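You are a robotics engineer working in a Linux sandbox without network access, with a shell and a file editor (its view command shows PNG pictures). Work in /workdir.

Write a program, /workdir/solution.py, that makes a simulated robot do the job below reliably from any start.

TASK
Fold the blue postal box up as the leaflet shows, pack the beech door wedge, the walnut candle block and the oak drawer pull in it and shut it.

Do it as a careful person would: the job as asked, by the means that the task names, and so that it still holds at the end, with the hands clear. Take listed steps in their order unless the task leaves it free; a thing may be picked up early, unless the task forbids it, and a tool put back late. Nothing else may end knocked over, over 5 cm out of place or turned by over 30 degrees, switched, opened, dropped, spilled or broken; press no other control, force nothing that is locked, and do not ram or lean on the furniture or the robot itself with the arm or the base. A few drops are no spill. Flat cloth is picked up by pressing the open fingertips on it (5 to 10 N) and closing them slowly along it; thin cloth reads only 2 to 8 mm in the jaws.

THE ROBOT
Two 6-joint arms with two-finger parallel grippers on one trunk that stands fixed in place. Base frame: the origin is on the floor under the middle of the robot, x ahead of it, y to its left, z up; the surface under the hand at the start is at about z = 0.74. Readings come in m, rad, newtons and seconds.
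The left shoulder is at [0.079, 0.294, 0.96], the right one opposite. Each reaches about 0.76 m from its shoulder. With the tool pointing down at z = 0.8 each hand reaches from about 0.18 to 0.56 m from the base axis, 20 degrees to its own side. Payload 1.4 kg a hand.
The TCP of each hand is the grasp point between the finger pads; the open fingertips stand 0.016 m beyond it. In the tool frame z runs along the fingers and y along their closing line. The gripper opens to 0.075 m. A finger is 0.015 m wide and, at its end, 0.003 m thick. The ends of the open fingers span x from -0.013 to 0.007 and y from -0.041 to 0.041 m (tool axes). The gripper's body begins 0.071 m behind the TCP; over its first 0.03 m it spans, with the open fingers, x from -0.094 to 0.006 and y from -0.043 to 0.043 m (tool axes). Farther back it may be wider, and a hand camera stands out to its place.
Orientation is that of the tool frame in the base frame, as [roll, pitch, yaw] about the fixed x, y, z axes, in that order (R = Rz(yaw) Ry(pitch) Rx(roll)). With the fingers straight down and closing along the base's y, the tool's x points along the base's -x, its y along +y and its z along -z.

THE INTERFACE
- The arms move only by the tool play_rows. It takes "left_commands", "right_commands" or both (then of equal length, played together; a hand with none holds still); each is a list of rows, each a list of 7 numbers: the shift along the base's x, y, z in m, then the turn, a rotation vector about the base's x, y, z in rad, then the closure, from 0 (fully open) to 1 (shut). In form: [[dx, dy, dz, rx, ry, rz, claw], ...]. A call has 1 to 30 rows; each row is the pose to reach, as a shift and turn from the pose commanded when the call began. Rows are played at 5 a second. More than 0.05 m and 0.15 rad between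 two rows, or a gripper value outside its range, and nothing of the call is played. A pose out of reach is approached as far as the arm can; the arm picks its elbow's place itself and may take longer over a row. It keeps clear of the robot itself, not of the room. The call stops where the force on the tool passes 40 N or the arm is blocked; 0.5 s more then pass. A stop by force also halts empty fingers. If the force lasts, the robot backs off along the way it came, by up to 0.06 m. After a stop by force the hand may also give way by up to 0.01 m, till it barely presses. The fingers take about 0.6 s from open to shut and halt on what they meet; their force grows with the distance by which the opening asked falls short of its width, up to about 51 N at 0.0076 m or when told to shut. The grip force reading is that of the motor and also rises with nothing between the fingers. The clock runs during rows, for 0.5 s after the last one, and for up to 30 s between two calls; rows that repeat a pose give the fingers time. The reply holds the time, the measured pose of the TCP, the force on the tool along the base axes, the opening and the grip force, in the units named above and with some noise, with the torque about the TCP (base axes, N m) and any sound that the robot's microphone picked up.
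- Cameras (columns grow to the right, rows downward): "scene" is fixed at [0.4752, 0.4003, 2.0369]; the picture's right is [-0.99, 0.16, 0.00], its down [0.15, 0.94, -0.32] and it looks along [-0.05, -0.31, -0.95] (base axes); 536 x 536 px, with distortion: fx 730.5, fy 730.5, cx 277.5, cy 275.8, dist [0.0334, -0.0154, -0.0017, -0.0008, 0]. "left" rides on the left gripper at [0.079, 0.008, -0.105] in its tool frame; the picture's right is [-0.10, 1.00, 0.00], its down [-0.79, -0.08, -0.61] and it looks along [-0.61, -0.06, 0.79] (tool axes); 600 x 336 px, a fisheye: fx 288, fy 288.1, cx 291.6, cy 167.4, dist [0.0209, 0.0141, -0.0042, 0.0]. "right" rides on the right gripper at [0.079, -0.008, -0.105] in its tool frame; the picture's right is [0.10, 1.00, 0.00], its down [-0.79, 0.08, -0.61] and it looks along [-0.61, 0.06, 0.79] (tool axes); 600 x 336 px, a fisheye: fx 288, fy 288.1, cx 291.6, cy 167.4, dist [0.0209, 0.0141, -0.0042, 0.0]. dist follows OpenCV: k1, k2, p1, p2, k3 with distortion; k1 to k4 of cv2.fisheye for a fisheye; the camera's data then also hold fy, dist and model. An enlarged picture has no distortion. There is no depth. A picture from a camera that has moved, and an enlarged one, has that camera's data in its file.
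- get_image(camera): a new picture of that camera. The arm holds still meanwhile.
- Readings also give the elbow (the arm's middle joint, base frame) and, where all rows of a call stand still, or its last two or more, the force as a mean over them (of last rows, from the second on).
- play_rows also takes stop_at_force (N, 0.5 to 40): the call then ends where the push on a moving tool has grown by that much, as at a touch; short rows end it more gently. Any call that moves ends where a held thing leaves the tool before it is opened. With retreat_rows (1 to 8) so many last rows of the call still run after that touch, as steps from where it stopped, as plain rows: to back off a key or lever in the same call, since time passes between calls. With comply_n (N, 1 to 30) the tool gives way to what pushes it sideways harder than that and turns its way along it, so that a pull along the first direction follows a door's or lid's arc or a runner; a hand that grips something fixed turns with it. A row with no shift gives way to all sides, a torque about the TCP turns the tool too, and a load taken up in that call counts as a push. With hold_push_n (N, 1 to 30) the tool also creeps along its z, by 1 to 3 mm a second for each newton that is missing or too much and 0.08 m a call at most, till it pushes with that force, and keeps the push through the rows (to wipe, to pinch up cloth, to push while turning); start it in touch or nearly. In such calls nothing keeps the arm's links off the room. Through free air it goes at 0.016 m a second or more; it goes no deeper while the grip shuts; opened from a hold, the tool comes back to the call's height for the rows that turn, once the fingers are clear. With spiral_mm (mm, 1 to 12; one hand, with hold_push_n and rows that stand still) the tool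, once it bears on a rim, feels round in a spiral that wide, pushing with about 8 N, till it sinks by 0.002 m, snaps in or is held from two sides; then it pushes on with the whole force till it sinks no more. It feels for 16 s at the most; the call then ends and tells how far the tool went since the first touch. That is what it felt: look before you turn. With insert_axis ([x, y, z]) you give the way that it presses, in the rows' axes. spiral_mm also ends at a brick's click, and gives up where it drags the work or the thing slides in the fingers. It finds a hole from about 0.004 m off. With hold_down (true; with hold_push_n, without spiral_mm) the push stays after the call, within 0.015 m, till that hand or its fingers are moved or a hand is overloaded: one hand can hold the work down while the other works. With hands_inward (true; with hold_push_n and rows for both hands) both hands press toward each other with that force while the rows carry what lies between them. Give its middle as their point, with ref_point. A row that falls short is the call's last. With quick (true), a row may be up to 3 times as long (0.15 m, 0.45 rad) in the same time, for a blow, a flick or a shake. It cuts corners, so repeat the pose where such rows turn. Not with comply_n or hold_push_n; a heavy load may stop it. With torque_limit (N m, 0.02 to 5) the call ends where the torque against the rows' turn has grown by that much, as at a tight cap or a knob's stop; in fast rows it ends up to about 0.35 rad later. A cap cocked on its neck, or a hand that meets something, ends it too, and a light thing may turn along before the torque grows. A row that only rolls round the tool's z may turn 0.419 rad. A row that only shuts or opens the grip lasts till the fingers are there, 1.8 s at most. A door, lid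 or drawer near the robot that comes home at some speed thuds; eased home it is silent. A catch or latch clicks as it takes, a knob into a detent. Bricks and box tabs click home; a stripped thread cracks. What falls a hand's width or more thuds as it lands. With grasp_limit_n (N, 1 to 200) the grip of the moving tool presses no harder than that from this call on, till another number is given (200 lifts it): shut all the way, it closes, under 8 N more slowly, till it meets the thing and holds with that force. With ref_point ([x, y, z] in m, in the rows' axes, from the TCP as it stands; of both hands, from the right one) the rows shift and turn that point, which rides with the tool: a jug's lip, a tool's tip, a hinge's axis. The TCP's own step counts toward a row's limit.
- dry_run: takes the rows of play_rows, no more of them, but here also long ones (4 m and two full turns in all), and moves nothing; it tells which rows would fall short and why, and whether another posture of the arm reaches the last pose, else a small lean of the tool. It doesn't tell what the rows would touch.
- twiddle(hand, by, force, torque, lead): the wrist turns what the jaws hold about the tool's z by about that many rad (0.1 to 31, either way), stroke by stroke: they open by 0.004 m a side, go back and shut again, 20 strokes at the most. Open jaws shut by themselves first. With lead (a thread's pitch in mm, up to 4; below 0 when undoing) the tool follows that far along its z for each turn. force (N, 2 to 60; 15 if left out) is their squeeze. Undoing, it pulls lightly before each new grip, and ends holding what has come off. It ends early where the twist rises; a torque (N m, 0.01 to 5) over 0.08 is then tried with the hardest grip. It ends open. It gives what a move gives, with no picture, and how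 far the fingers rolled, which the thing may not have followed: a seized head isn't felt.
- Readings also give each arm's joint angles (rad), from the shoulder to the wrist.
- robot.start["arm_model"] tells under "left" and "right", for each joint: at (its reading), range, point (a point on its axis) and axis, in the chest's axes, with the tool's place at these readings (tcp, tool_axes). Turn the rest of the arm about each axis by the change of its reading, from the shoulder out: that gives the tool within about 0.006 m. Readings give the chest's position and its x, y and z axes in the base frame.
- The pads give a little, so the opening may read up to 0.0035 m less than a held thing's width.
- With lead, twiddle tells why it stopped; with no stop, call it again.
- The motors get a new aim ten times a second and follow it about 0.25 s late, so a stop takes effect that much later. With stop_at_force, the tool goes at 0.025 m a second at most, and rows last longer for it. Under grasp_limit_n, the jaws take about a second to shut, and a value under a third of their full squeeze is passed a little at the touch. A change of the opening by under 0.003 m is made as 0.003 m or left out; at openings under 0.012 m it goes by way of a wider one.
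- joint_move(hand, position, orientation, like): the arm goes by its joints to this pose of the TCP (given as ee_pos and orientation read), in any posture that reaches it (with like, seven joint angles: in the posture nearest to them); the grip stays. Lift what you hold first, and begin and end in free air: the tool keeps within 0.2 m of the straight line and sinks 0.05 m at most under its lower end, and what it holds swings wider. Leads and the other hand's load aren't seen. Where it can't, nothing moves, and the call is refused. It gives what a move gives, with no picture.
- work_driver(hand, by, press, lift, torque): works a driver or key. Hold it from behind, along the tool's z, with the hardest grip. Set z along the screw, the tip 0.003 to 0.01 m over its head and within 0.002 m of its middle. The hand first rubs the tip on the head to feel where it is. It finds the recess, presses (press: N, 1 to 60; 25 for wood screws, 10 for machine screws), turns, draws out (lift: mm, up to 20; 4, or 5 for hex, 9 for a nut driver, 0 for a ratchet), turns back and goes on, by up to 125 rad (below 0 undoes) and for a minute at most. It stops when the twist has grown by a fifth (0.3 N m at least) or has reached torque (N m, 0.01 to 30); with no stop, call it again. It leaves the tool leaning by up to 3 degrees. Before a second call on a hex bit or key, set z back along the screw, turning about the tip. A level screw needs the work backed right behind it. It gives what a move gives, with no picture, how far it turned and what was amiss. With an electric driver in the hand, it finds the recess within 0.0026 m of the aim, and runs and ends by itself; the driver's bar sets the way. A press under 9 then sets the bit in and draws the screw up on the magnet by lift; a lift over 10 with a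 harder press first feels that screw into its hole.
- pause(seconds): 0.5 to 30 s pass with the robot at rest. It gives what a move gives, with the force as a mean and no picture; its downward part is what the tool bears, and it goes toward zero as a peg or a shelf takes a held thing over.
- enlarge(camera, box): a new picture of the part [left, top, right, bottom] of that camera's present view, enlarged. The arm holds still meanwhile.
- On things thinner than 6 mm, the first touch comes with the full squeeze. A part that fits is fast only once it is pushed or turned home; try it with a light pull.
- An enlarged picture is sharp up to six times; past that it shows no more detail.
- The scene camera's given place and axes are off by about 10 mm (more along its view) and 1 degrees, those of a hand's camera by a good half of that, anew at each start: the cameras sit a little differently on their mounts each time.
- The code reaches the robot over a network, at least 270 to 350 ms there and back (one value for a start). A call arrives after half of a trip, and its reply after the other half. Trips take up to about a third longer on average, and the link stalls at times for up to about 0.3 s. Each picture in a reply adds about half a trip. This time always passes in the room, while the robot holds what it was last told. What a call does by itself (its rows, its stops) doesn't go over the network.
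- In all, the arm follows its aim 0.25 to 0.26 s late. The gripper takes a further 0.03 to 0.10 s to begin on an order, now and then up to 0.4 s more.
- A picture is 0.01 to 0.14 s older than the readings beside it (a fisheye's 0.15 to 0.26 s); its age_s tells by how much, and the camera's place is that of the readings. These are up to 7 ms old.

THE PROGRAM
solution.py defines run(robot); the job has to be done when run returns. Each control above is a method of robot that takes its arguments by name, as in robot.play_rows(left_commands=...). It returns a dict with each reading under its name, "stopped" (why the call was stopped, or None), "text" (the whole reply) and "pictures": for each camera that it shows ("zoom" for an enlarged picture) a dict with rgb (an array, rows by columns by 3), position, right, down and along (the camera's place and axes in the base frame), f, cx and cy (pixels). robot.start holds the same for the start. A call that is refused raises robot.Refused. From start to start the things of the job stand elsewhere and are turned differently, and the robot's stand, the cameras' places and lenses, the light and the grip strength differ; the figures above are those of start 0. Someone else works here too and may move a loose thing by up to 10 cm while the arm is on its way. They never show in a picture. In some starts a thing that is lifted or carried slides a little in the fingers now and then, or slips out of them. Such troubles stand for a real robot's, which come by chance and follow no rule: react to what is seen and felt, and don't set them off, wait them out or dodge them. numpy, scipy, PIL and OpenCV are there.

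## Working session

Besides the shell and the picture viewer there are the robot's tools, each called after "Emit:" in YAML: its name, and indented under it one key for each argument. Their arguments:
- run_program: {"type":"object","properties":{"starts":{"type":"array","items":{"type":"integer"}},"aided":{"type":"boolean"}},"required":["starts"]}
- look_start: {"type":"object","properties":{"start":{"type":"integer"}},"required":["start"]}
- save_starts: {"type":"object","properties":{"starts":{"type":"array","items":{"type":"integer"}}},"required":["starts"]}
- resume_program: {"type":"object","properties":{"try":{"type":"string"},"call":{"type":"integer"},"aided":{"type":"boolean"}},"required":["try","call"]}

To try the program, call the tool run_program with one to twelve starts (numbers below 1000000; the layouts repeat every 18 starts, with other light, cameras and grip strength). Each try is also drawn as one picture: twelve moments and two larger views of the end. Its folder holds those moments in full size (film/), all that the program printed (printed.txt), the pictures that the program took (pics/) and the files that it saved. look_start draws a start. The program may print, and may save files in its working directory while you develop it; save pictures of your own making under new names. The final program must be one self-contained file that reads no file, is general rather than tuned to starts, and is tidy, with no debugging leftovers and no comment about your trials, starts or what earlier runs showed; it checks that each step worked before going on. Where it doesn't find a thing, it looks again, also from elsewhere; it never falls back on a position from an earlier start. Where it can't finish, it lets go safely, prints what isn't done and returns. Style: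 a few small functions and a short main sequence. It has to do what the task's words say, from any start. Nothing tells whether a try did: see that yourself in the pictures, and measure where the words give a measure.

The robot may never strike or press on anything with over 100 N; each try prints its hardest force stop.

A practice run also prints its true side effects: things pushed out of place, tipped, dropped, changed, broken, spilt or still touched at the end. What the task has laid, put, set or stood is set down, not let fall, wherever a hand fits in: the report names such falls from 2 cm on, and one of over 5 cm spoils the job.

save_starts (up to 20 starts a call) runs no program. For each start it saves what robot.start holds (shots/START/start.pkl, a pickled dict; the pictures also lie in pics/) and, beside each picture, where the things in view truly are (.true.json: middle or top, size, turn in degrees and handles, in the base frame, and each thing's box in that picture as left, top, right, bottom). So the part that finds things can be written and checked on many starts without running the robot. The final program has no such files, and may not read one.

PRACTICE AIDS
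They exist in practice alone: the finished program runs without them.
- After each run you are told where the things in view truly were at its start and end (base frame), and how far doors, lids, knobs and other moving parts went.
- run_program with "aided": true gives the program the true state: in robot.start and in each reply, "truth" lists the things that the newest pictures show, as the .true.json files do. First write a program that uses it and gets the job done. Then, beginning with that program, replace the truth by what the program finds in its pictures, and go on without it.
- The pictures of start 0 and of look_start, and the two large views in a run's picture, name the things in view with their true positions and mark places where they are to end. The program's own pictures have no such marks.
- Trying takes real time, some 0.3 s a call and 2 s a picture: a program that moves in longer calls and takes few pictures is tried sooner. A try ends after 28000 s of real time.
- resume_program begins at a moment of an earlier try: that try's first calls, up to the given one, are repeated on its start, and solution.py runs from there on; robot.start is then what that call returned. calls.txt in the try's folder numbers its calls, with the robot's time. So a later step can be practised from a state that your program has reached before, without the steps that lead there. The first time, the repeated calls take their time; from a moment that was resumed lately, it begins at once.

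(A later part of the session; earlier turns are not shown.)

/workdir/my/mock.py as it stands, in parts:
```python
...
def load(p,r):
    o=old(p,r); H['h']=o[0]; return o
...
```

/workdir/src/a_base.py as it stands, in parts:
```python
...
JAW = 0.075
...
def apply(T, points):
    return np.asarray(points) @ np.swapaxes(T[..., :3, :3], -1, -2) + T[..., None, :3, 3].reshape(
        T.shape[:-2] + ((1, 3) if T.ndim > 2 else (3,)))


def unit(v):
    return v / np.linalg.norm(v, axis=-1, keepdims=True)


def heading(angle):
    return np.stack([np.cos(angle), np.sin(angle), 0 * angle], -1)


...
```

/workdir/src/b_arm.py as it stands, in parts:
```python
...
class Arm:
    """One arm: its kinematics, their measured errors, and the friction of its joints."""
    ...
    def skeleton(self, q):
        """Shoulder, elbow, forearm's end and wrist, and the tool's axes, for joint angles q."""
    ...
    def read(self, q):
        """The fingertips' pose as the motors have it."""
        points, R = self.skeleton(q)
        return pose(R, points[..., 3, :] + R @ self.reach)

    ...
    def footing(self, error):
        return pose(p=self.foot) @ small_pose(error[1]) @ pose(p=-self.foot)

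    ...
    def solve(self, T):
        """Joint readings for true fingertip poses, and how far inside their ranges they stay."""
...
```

View /workdir/my/a.png

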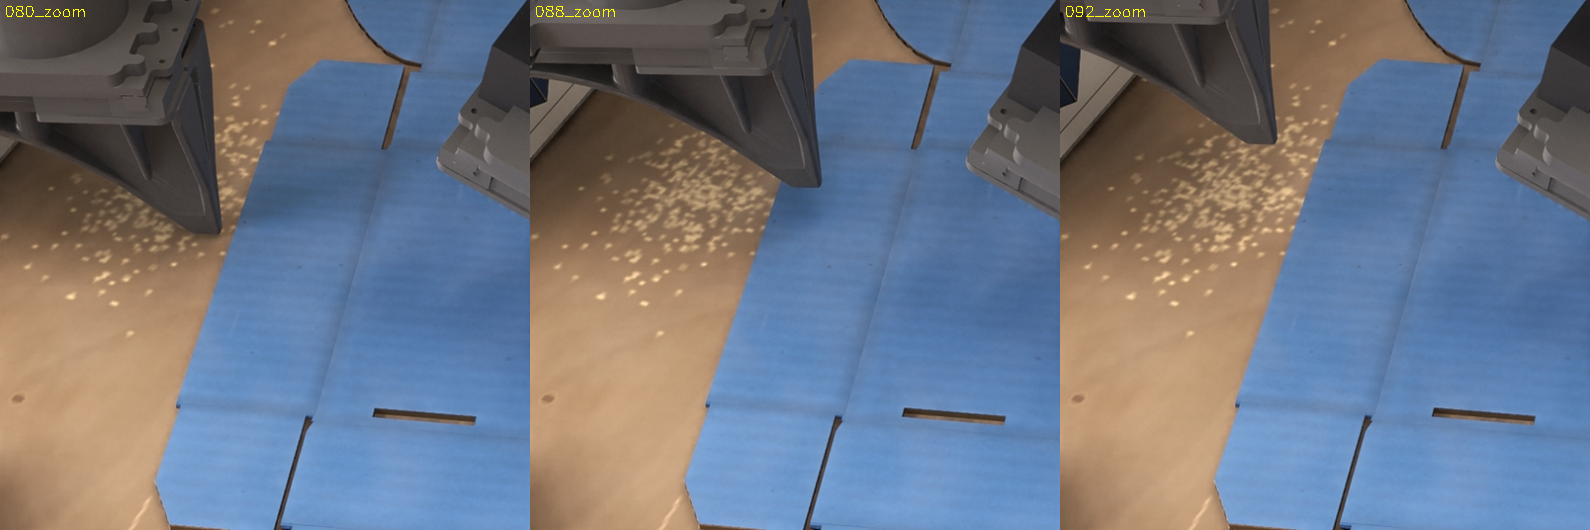

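```bash
cd /workdir; cat > src/g_shape.py <<'E'


# ---------------------------------------------------------------- clearances

def beads(a, b, r0, r1, n):
    return np.linspace([*a, r0], [*b, r1], n) / 1e3


# Balls (x, y, z, radius) in the fingertips' frame that fill one finger and the rest of a hand.
FINGER = np.vstack([beads((3.5, 1, -2), (2, 4, -28), 2, 4.5, 5), beads((-3.5, 1, -2), (-22, 4, -28), 2, 4.5, 5),
                    beads((0, 7, -40), (-27, 7, -40), 7.5, 7, 3), beads((-4, 10, -55), (-46, 10, -57), 11, 9, 4),
                    beads((-5, 12, -72), (-85, 12, -76), 12, 10, 6)])
HAND = np.vstack([beads((-4, y, -92), (-82, y, -92), 14, 14, 5) for y in (-32, -11, 11, 32)]
                 + [beads((-44, 0, -122), (-44, 0, -192), 31, 31, 4), beads((-82, 0, -115), (-82, 0, -115), 18, 18, 1),
                    beads((0, 0, -131), (64, 0, -131), 10, 10, 5), beads((85, 0, -128), (85, 0, -128), 21, 21, 1)])
CHEST = np.array([[-0.16, -0.46, 0.835], [0.16, 0.46, 0.893]])


def hand_balls(T, width):
    """Middles and radii of the balls of a hand whose fingertips are at T."""
    finger = FINGER + [0, width / 2, 0, 0]
    balls = np.vstack([finger, finger * [1, -1, 1, 1], HAND])
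    return apply(T, balls[:, :3]), balls[:, 3]


def arm_balls(arm, q, width):
    """The same for a whole arm, but for its shoulder."""
    q = q + arm.error[0]
    points, _ = arm.skeleton(q)
    shoulder, elbow, fore, wrist = (points[..., k:k + 1, :] for k in range(4))
    across = heading(arm.sign * q[..., :1] + np.pi / 2)
    up, out = np.cross(unit(fore - elbow), across), np.cross(unit(wrist - fore), across)
    s = np.linspace(0, 1, 6)[:, None]
    links = np.concatenate([shoulder + (elbow - shoulder) * s[3:], elbow + (fore - elbow) * s + 0.058 * (1 - s) * up,
                            (fore + wrist) / 2, wrist + 0.045 * out, wrist + 0.06 * out], -2)
    radii = np.array([35, 40, 45, 42, 38, 35, 33, 33, 36, 34, 33, 33]) / 1e3
    hand, sizes = hand_balls(arm.read(q), width)
    return apply(arm.footing(arm.error), np.concatenate([hand, links], -2)), np.r_[sizes, radii]


def block_gap(points, low, high):
    """Distance of points from an upright block, below zero inside it."""
    d = np.maximum(low - points, points - high)
    return np.linalg.norm(np.maximum(d, 0), axis=-1) + np.minimum(d.max(-1), 0)


def ball_gap(a, b):
    square = (a[0] ** 2).sum(-1)[..., :, None] + (b[0] ** 2).sum(-1)[..., None, :] - 2 * a[0] @ np.swapaxes(b[0], -1, -2)
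    return (np.sqrt(np.maximum(square, 0)) - a[1][:, None] - b[1]).min((-1, -2))
E
cat > my/an9.py <<'E'
import pickle,re
for f in ('a_base','b_arm','c_cam','g_shape'): exec(open(f'src/{f}.py').read())
np.set_printoptions(precision=0,suppress=True,linewidth=200)
S=pickle.load(open('shots/6/start.pkl','rb')); A={s:Arm(S,s) for s in ('left','right')}
ch=[];hh=[];ok=[]
for Ts,cl,text in pickle.load(open('runs/009_start6/dry.pkl','rb')):
    B={s:arm_balls(A[s],A[s].solve(T)[0],JAW*(1-cl[s])) for s,T in Ts.items()}
    m=re.findall(r'(left|right) hand would fall short: row (\d+).*?\(row \d+: (.*?);',text)
    if len(Ts)==1:
        G=block_gap(B['right'][0],*CHEST)-B['right'][1]; g=G.min(1)
        if m and 'body' in m[0][2] and int(m[0][1])>1: k=int(m[0][1])-1; ch.append((g[k]*1e3,G[k].argmin()))
    else:
        g=ball_gap(B['left'],B['right'])
        if len(m)==1 and 'other' in m[0][2] and int(m[0][1])>1:
            k=int(m[0][1])-1; d=np.linalg.norm(B['left'][0][k][:,None]-B['right'][0][k],axis=-1)-B['left'][1][:,None]-B['right'][1]
            hh.append((g[k]*1e3,*np.unravel_index(d.argmin(),d.shape)))
        if not m: ok.append(g.min()*1e3)
print(len(FINGER)*2,len(HAND)); print([tuple(int(v) for v in x) for x in sorted(ch)]); print([tuple(int(v) for v in x) for x in sorted(hh)]); print(np.sort(ok))
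E
python3 my/an9.py
```

```text
46 31
[(-46, 76), (-40, 76), (-38, 76), (-37, 16), (-36, 76), (-35, 19), (-33, 35), (-27, 76), (-24, 76), (-22, 65), (-19, 76), (-19, 45), (-18, 67), (-18, 64), (-18, 40), (-17, 34), (-16, 69), (-16, 61), (-16, 38), (-15, 62), (-14, 61), (-14, 10), (-12, 67), (-11, 61), (-10, 61), (-9, 13), (-9, 46), (-9, 10), (-9, 22), (-6, 61), (-5, 76), (-5, 10), (-4, 61), (-4, 0), (-3, 65), (-2, 65), (0, 65), (1, 33), (1, 46), (4, 33), (6, 65), (14, 46), (18, 10), (26, 76)]
[(-33, 22, 66), (-25, 54, 70), (-23, 45, 76), (-21, 41, 76), (-21, 76, 55), (-20, 49, 76), (-19, 50, 50), (-18, 55, 50), (-18, 65, 19), (-17, 51, 63), (-17, 66, 75), (-17, 20, 70), (-17, 44, 65), (-17, 76, 70), (-17, 76, 87), (-17, 67, 76), (-16, 41, 18), (-15, 60, 71), (-15, 16, 61), (-13, 48, 65), (-13, 39, 61), (-13, 46, 76), (-13, 76, 70), (-12, 37, 62), (-11, 42, 17), (-11, 46, 64), (-10, 76, 88), (-10, 76, 88), (-10, 48, 60), (-7, 76, 70), (-7, 36, 17), (-5, 45, 50), (-5, 76, 68), (-4, 70, 65), (-4, 50, 87), (-4, 88, 76), (-4, 44, 65), (-4, 87, 88), (-3, 76, 88), (-3, 45, 63), (-2, 76, 74), (0, 68, 88), (0, 88, 88), (0, 67, 88), (0, 22, 50), (0, 70, 60), (1, 69, 88), (2, 40, 61), (2, 70, 88), (2, 88, 70), (2, 88, 88), (2, 88, 88), (3, 88, 88), (3, 22, 70), (3, 88, 87), (3, 88, 66), (5, 48, 65), (6, 46, 63), (6, 88, 88), (7, 36, 61), (8, 63, 63), (9, 88, 88), (10, 69, 88), (16, 88, 86)]
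[-21. -20. -16. -13. -12.  -7.  -7.  -5.  -1.  -1.   0.   4.  10.]
```

```bash
cd /workdir; ls -la . src my runs
```

```text
.:
total 72
drwxr-xr-x  8 agent agent  4096 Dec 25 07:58 .
drwxr-xr-x 22 root  root   4096 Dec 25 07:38 ..
-rwxr-xr-x  1 agent agent   163 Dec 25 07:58 build.sh
drwxr-xr-x  2 agent agent  4096 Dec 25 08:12 my
drwxr-xr-x  2 agent agent  4096 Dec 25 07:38 pics
drwxr-xr-x 11 agent agent  4096 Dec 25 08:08 runs
drwxr-xr-x 20 agent agent  4096 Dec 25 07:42 shots
-rw-r--r--  1 agent agent 28931 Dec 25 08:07 solution.py
drwxr-xr-x  2 agent agent  4096 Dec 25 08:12 src
drwxr-xr-x  3 agent agent  4096 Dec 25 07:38 start0

my:
total 11952
drwxr-xr-x 2 agent agent    4096 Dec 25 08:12 .
drwxr-xr-x 8 agent agent    4096 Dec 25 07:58 ..
-rw-r--r-- 1 agent agent  323391 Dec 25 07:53 O6.pkl
-rw-r--r-- 1 agent agent  888225 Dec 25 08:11 a.png
-rw-r--r-- 1 agent agent    1036 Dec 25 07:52 an1.py
-rw-r--r-- 1 agent agent     634 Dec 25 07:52 an2.py
-rw-r--r-- 1 agent agent     562 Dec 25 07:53 an3.py
-rw-r--r-- 1 agent agent    1039 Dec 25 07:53 an4.py
-rw-r--r-- 1 agent agent    1854 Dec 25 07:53 an5.py
-rw-r--r-- 1 agent agent     819 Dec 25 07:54 an6.py
-rw-r--r-- 1 agent agent    1722 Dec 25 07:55 an7.py
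-rw-r--r-- 1 agent agent     853 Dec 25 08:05 an8.py
-rw-r--r-- 1 agent agent    1221 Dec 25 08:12 an9.py
-rw-r--r-- 1 agent agent 1481456 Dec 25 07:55 b.png
-rw-r--r-- 1 agent agent 1994864 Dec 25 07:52 blank.png
-rw-r--r-- 1 agent agent    1097 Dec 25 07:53 blank.py
-rw-r--r-- 1 agent agent     818 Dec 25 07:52 cam.py
-rw-r--r-- 1 agent agent    2111 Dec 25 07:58 e2.py
-rw-r--r-- 1 agent agent    2719 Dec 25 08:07 e3.py
-rw-r--r-- 1 agent agent    2029 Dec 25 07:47 exp1.py
-rw-r--r-- 1 agent agent    1703 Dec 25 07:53 fit.py
-rw-r--r-- 1 agent agent    1867 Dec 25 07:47 kin.py
-rw-r--r-- 1 agent agent    1549 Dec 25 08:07 mock.py
-rw-r--r-- 1 agent agent 3873668 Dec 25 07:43 mont0.png
-rw-r--r-- 1 agent agent 3568441 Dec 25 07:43 mont1.png
-rw-r--r-- 1 agent agent     716 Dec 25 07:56 t1.py
-rw-r--r-- 1 agent agent    1070 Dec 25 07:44 tab.py
-rw-r--r-- 1 agent agent    3107 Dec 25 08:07 tmp.py
-rw-r--r-- 1 agent agent     388 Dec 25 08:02 x.py
-rw-r--r-- 1 agent agent     786 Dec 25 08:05 z.py

runs:
total 44
drwxr-xr-x 11 agent agent 4096 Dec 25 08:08 .
drwxr-xr-x  8 agent agent 4096 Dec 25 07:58 ..
drwxr-xr-x  4 agent agent 4096 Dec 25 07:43 002_start4
drwxr-xr-x  4 agent agent 4096 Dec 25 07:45 003_start3
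drwxr-xr-x  4 agent agent 4096 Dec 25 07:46 004_start3
drwxr-xr-x  4 agent agent 4096 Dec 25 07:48 005_start12
drwxr-xr-x  4 agent agent 4096 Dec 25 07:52 005_start6
drwxr-xr-x  4 agent agent 4096 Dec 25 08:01 006_start6
drwxr-xr-x  3 agent agent 4096 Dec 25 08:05 007_start6
drwxr-xr-x  3 agent agent 4096 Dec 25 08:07 008_start6
drwxr-xr-x  4 agent agent 4096 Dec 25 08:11 009_start6

src:
total 52
drwxr-xr-x 2 agent agent 4096 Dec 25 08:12 .
drwxr-xr-x 8 agent agent 4096 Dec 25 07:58 ..
-rw-r--r-- 1 agent agent 2110 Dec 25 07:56 a_base.py
-rw-r--r-- 1 agent agent 6693 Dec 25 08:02 b_arm.py
-rw-r--r-- 1 agent agent 1406 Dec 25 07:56 c_cam.py
-rw-r--r-- 1 agent agent 3376 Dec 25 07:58 d_box.py
-rw-r--r-- 1 agent agent 2950 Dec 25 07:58 dev.py
-rw-r--r-- 1 agent agent 4457 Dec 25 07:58 e_see.py
-rw-r--r-- 1 agent agent 4832 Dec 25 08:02 f_move.py
-rw-r--r-- 1 agent agent 2513 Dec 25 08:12 g_shape.py
```

```bash
cd /workdir; cat src/a_base.py src/b_arm.py src/c_cam.py src/d_box.py
```

```text
import cv2
import numpy as np
from scipy.ndimage import map_coordinates
from scipy.optimize import least_squares
from scipy.spatial.transform import Rotation

TABLE = 0.74
CARD = 0.003
TIP = 0.016                      # fingertips beyond the TCP
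JAW = 0.075
X, Y, Z = np.eye(3)
rad = np.radians


class Failed(Exception):
    """A step of the job can't be done."""


# ---------------------------------------------------------------- poses

def turn(vector):
    return Rotation.from_rotvec(vector).as_matrix()


def turn_of(R):
    return Rotation.from_matrix(R).as_rotvec()


def about(axis, angle):
    """Rotations about the x, y or z axis (0, 1, 2) by an array of angles."""
    i, j = (axis + 1) % 3, (axis + 2) % 3
    R = np.zeros(np.shape(angle) + (3, 3))
    R[..., axis, axis] = 1
    R[..., i, i] = R[..., j, j] = np.cos(angle)
    R[..., j, i] = np.sin(angle)
    R[..., i, j] = -R[..., j, i]
    return R


def pose(R=np.eye(3), p=np.zeros(3)):
    R, p = np.asarray(R, float), np.asarray(p, float)
    T = np.zeros(np.broadcast_shapes(R.shape[:-2], p.shape[:-1]) + (4, 4))
    T[..., :3, :3], T[..., :3, 3], T[..., 3, 3] = R, p, 1
    return T


def small_pose(x):
    return pose(turn(x[3:6]), x[:3])


def flat_pose(x, y, yaw):
    return pose(about(2, yaw), [x, y, TABLE])


def apply(T, points):
    return np.asarray(points) @ np.swapaxes(T[..., :3, :3], -1, -2) + T[..., None, :3, 3].reshape(
        T.shape[:-2] + ((1, 3) if T.ndim > 2 else (3,)))


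def unit(v):
    return v / np.linalg.norm(v, axis=-1, keepdims=True)


def heading(angle):
    return np.stack([np.cos(angle), np.sin(angle), 0 * angle], -1)


def azimuth(v):
    return np.arctan2(v[..., 1], v[..., 0])


def wrap(angle):
    return (angle + np.pi) % (2 * np.pi) - np.pi


def upright(yaw):
    """Fingers down, with the camera's side of the hand toward the heading yaw."""
    return about(2, yaw) @ np.diag([1.0, -1.0, -1.0])


def leaning(yaw, toward, lean):
    """As upright, with the hand's top leant toward a heading."""
    return about(2, toward) @ about(1, lean) @ upright(yaw - toward)


inv = np.linalg.inv


# ---------------------------------------------------------------- arms

JOINTS = [0, 1, 3, 4, 5, 6]
# Spread of an arm's unknowns: joint zeros, foot pose, camera pose, play and sag.
ARM_SPREAD = np.array([[.02, .03, .03, .04, .04, .04], [.007] * 3 + [.012] * 3,
                       [.005, .005, .01] + [.008] * 3, [.002] * 6, [1e-6, .01, .01, .01, .01, 1e-6]])
PLAY = -0.002


class Arm:
    """One arm: its kinematics, their measured errors, and the friction of its joints."""

    def __init__(self, start, side):
        model = start["arm_model"][side]
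        point, axes = np.array(model["point"])[JOINTS], np.array(model["tool_axes"])
        self.side, self.sign = side, np.sign(model["axis"][0][2])
        self.range = np.array(model["range"])[JOINTS]
        self.q = np.array(model["at"])[JOINTS]
        self.foot = np.r_[point[0, :2], point[1, 2]] + start["chest position"]
        wrist = point[5] + axes[2] * (axes[2] @ (point[4] - point[5]))
        self.links = np.linalg.norm([np.r_[(point[1] - point[0])[:2], 0], point[2] - point[1],
                                     point[3] - point[2], wrist - point[3]], axis=1)
        self.crook = self.q[1] + self.q[2] - np.arccos(unit(point[3] - point[2])[2])
        self.reach = axes @ (model["tcp"] - wrist) + TIP * Z
        seen = camera_pose(start["pictures"][side])
        self.mount = inv(self.read(self.q)) @ seen
        self.error = np.zeros((5, 6))
        self.aim = self.q.copy()
        self.way = np.zeros(6)
        self.lag = np.array([[-8, -27, -14, -12, -12, -12], [8, 19, 15, 12, 12, 12]]) / 1e3
        self.claw, self.width, self.force = 0.0, JAW, np.zeros(3)

    def skeleton(self, q):
        """Shoulder, elbow, forearm's end and wrist, and the tool's axes, for joint angles q."""
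        swing = about(2, self.sign * q[..., 0])
        pitch = np.cumsum(q[..., 1:4], -1)
        angles = np.concatenate([np.full_like(q[..., :1], np.pi / 2), pitch - [0, self.crook, 0]], -1)
        bones = np.stack([np.sin(angles), 0 * angles, np.cos(angles)], -1) * self.links[:, None]
        R = (swing @ about(1, pitch[..., 2]) @ about(0, self.sign * (q[..., 4] - np.pi / 2))
             @ about(2, self.sign * q[..., 5]))
        return np.cumsum(bones, -2) @ np.swapaxes(swing, -1, -2) + self.foot, R

    def read(self, q):
        """The fingertips' pose as the motors have it."""
        points, R = self.skeleton(q)
        return pose(R, points[..., 3, :] + R @ self.reach)

    def bend(self, q, way, error):
        """How far the joints truly stand from their readings."""
        pitch = np.cumsum(q[..., 1:4], -1) - [0, self.crook, 0]
        lever = np.sin(pitch)
        load = np.stack([0 * q[..., 0], lever[..., 0] + lever[..., 1], lever[..., 1], lever[..., 2],
                         (q[..., 4] - np.pi / 2) * np.cos(pitch[..., 2]), 0 * q[..., 0]], -1)
        return error[0] + (error[3] + PLAY) * way + error[4] * load

    def footing(self, error):
        return pose(p=self.foot) @ small_pose(error[1]) @ pose(p=-self.foot)

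    def tip(self, q=None, way=None, error=None):
        """The fingertips' true pose."""
        q, way = (self.q, self.way) if q is None else (q, 0 if way is None else way)
        error = self.error if error is None else error
        return self.footing(error) @ self.read(q + self.bend(q, way, error))

    def camera(self):
        return self.tip() @ self.mount @ small_pose(self.error[2])

    def solve(self, T):
        """Joint readings for true fingertip poses, and how far inside their ranges they stay."""
        T = inv(self.footing(self.error)) @ T
        wrist = T[..., :3, 3] - T[..., :3, :3] @ self.reach - self.foot
        swing = azimuth(wrist)
        M = about(2, -swing) @ T[..., :3, :3]
        pitch = np.arctan2(M[..., 0, 2], M[..., 2, 2]) % (2 * np.pi)
        out, upper, fore, last = self.links
        r = np.hypot(wrist[..., 0], wrist[..., 1]) - out - last * np.sin(pitch)
        h = wrist[..., 2] - last * np.cos(pitch)
        cosine = (r * r + h * h - upper ** 2 - fore ** 2) / (2 * upper * fore)
        elbow = np.arccos(np.clip(cosine, -1, 1))
        shoulder = np.arctan2(r, h) - np.arctan2(fore * np.sin(elbow), upper + fore * np.cos(elbow))
        q = np.stack([self.sign * swing, shoulder, elbow + self.crook, pitch - shoulder - elbow - self.crook,
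                      np.pi / 2 - self.sign * np.arcsin(np.clip(M[..., 1, 2], -1, 1)),
                      self.sign * np.arctan2(M[..., 1, 0], M[..., 1, 1])], -1)
        q = q - self.bend(q - self.error[0], 0, self.error)
        margin = np.minimum(q - self.range[:, 0], self.range[:, 1] - q).min(-1)
        return q, np.minimum(margin, np.where(cosine < 1, elbow - 0.3, -0.3 - 5 * (cosine - 1)))

    def aims(self, path):
        """Motor aims that make the joints follow a path in spite of their friction."""
        at, aims = self.q.copy(), []
        for q in path:
            moved = np.abs(q - at) > 0.0015
            self.way = np.where(moved, np.sign(q - at), self.way)
            at = np.where(moved, q, at)
            lag = np.where(self.way > 0, self.lag[1], np.where(self.way < 0, self.lag[0], self.lag.mean(0)))
            aims.append(np.clip(q + lag - (self.error[3] + PLAY) * self.way, *(self.range + [.004, -.004]).T))
        return np.array(aims)

    def nudged(self, q):
        """Aims for a small correction of an arm that stands free."""
        short = q - (self.error[3] + PLAY) * self.way - self.q
        way = np.where(np.abs(short) > 0.0025, np.sign(short), 0)
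        back = self.q + 0.5 * short + 0.85 * np.where(way > 0, self.lag[1], self.lag[0])
        aim = np.where(way == 0, self.aim, np.where(way == self.way, self.aim + 0.9 * short, back))
        self.way = np.where(way == 0, self.way, way)
        return aim

    def learn(self, moved):
        """Notes how far the joints that have just moved freely stay behind their aims."""
        behind = self.aim - self.q
        for row, way in enumerate((-1, 1)):
            fresh = moved & (self.way == way) & (behind * way > 0) & (np.abs(behind) < 0.07)
            self.lag[row, :3] += np.where(fresh, 0.35 * (behind - self.lag[row]), 0)[:3]

    def rows(self, aims, claws):
        tcp = self.read(np.vstack([self.aim, aims])) @ pose(p=-TIP * Z)
        turns = turn_of(tcp[1:, :3, :3] @ tcp[0, :3, :3].T)
        return np.c_[tcp[1:, :3, 3] - tcp[0, :3, 3], turns, claws].tolist()

    def take(self, reply):
        if self.side + "_joint angles" in reply:
            self.q = np.array(reply[self.side + "_joint angles"])[JOINTS]
            self.width = reply[self.side + "_grip_width"]
            self.force = np.array(reply[self.side + "_force"])


# ---------------------------------------------------------------- cameras

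def camera_pose(picture):
    axes = np.array([picture["right"], picture["down"], picture["along"]]).T
    return pose(Rotation.from_matrix(axes).as_matrix(), picture["position"])


def project(picture, T, points):
    """Pixels of points for the picture's camera standing at T."""
    p = (points - T[:3, 3]) @ T[:3, :3]
    k, model = picture.get("dist"), picture.get("model")
    x, y = p[..., 0] / np.maximum(p[..., 2], 1e-3), p[..., 1] / np.maximum(p[..., 2], 1e-3)
    if model == "fisheye":
        r = np.hypot(p[..., 0], p[..., 1]) + 1e-12
        t = np.minimum(np.arctan2(r, p[..., 2]), 1.6)
        s = t * np.polyval([k[3], k[2], k[1], k[0], 1], t * t) / r
        x, y = p[..., 0] * s, p[..., 1] * s
    elif k is not None:
        r2 = np.minimum(x * x + y * y, 1.0)
        s = np.polyval([k[4], k[1], k[0], 1], r2)
        x, y = (x * s + 2 * k[2] * x * y + k[3] * (r2 + 2 * x * x),
                y * s + k[2] * (r2 + 2 * y * y) + 2 * k[3] * x * y)
    return np.stack([picture["f"] * x + picture["cx"], picture.get("fy", picture["f"]) * y + picture["cy"]], -1)


def blueness(rgb):
    rgb = rgb.astype(np.float32)
    return (rgb[..., 2] - rgb[..., 0]) / (rgb[..., 2] + rgb[..., 0] + 30)


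def sample(image, pixels):
    return map_coordinates(image, [pixels[..., 1], pixels[..., 0]], order=1, cval=np.nan)


# ---------------------------------------------------------------- the box

def mirrored(half):
    return half + [(-u, v) for u, v in half[::-1]]


def box_panels():
    """Name: (parent, a point of the crease, outward direction, outline), flat, from the floor's middle.

    u runs across the blank and v toward the lid; the figures are in mm."""
    panels = {
        "floor": (None, (0, 0), (0, 1), mirrored([(86.5, -81.5), (86.5, 81.5)])),
        "front": ("floor", (0, -81.5), (0, -1), mirrored([(88, -132.3), (88, -81.5)])),
        "rim": ("front", (0, -132.3), (0, -1), mirrored([(84, -139.2), (84, -132.3)])),
        "inner": ("rim", (0, -139.2), (0, -1), mirrored([(80.9, -188.3), (83.7, -139.2)])),
        "back": ("floor", (0, 81.5), (0, 1), mirrored([(86.4, 81.5), (86.4, 132.5)])),
        "lid": ("back", (0, 132.5), (0, 1), mirrored([(82.5, 132.5), (82.5, 285.3)])),
        "flap": ("lid", (0, 285.3), (0, 1), mirrored([(77, 285.3), (65.5, 327.5)]))}
    ear = [(89.8, 78.5), (135.6, 78.5), (135.6, 118), (125.9, 137.3), (89.8, 137.3)]
    wing = [(82, 138.4), (89.5, 139.7), (98.5, 145.6), (106.5, 154), (116, 168.6), (124.6, 185.6),
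            (124.6, 261.7), (82, 278)]
    for s, tag in ((1, "+"), (-1, "-")):
        wall = [(86.5, -78.5), (137.4, -78.5), (137.4, 78.5), (86.5, 78.5)]
        panels["side" + tag] = ("floor", (86.5 * s, 0), (s, 0), [(u * s, v) for u, v in wall][::s])
        panels["wing" + tag] = ("lid", (82 * s, 0), (s, 0), [(u * s, v) for u, v in wing][::s])
        for e, end in ((1, "back ear"), (-1, "front ear")):
            panels[end + tag] = ("side" + tag, (0, 78.5 * e), (0, e), [(u * s, v * e) for u, v in ear][::s * e])
    return {name: (parent, np.r_[np.array(at) / 1e3, CARD / 2], np.r_[out, 0.0], np.array(outline) / 1e3)
            for name, (parent, at, out, outline) in panels.items()}


PANELS = box_panels()


class Box:
    """Where the box stands and how far each crease is folded."""

    def __init__(self, T, angles=None):
        self.T, self.angles = T, dict.fromkeys(PANELS, 0.0) | (angles or {})

    def frame(self, name):
        """Takes points of the flat blank's panel to where they are now."""
        parent, at, out, _ = PANELS[name]
        if parent is None:
            return self.T
        R = turn(np.cross(out, Z) * self.angles[name])
        return self.frame(parent) @ pose(R, at - R @ at)

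    def folded(self, **angles):
        return Box(self.T, self.angles | angles)


def rim_points(step=0.004):
    """Points on the flat blank's outer edge and the outward direction at each."""
    points, normals = [], []
    for *_, outline in PANELS.values():
        for a, b in zip(outline, np.roll(outline, -1, 0)):
            n = int((np.linalg.norm(b - a) - 0.004) / step)
            along = unit(b - a)
            out = np.array([along[1], -along[0]])
            for p in (a + b) / 2 + np.outer(np.arange(n) - (n - 1) / 2, along * step):
                tab = p[1] < -0.188 and 0.028 < abs(p[0]) < 0.067
                if not tab and not on_blank(p + 0.006 * out):
                    points.append(np.r_[p, CARD])
                    normals.append(np.r_[out, 0])
    return np.array(points), np.array(normals)


def on_blank(p):
    return any(cv2.pointPolygonTest(np.float32(panel[3]), tuple(p), False) >= 0 for panel in PANELS.values())


RIM, RIM_OUT = rim_points()
```

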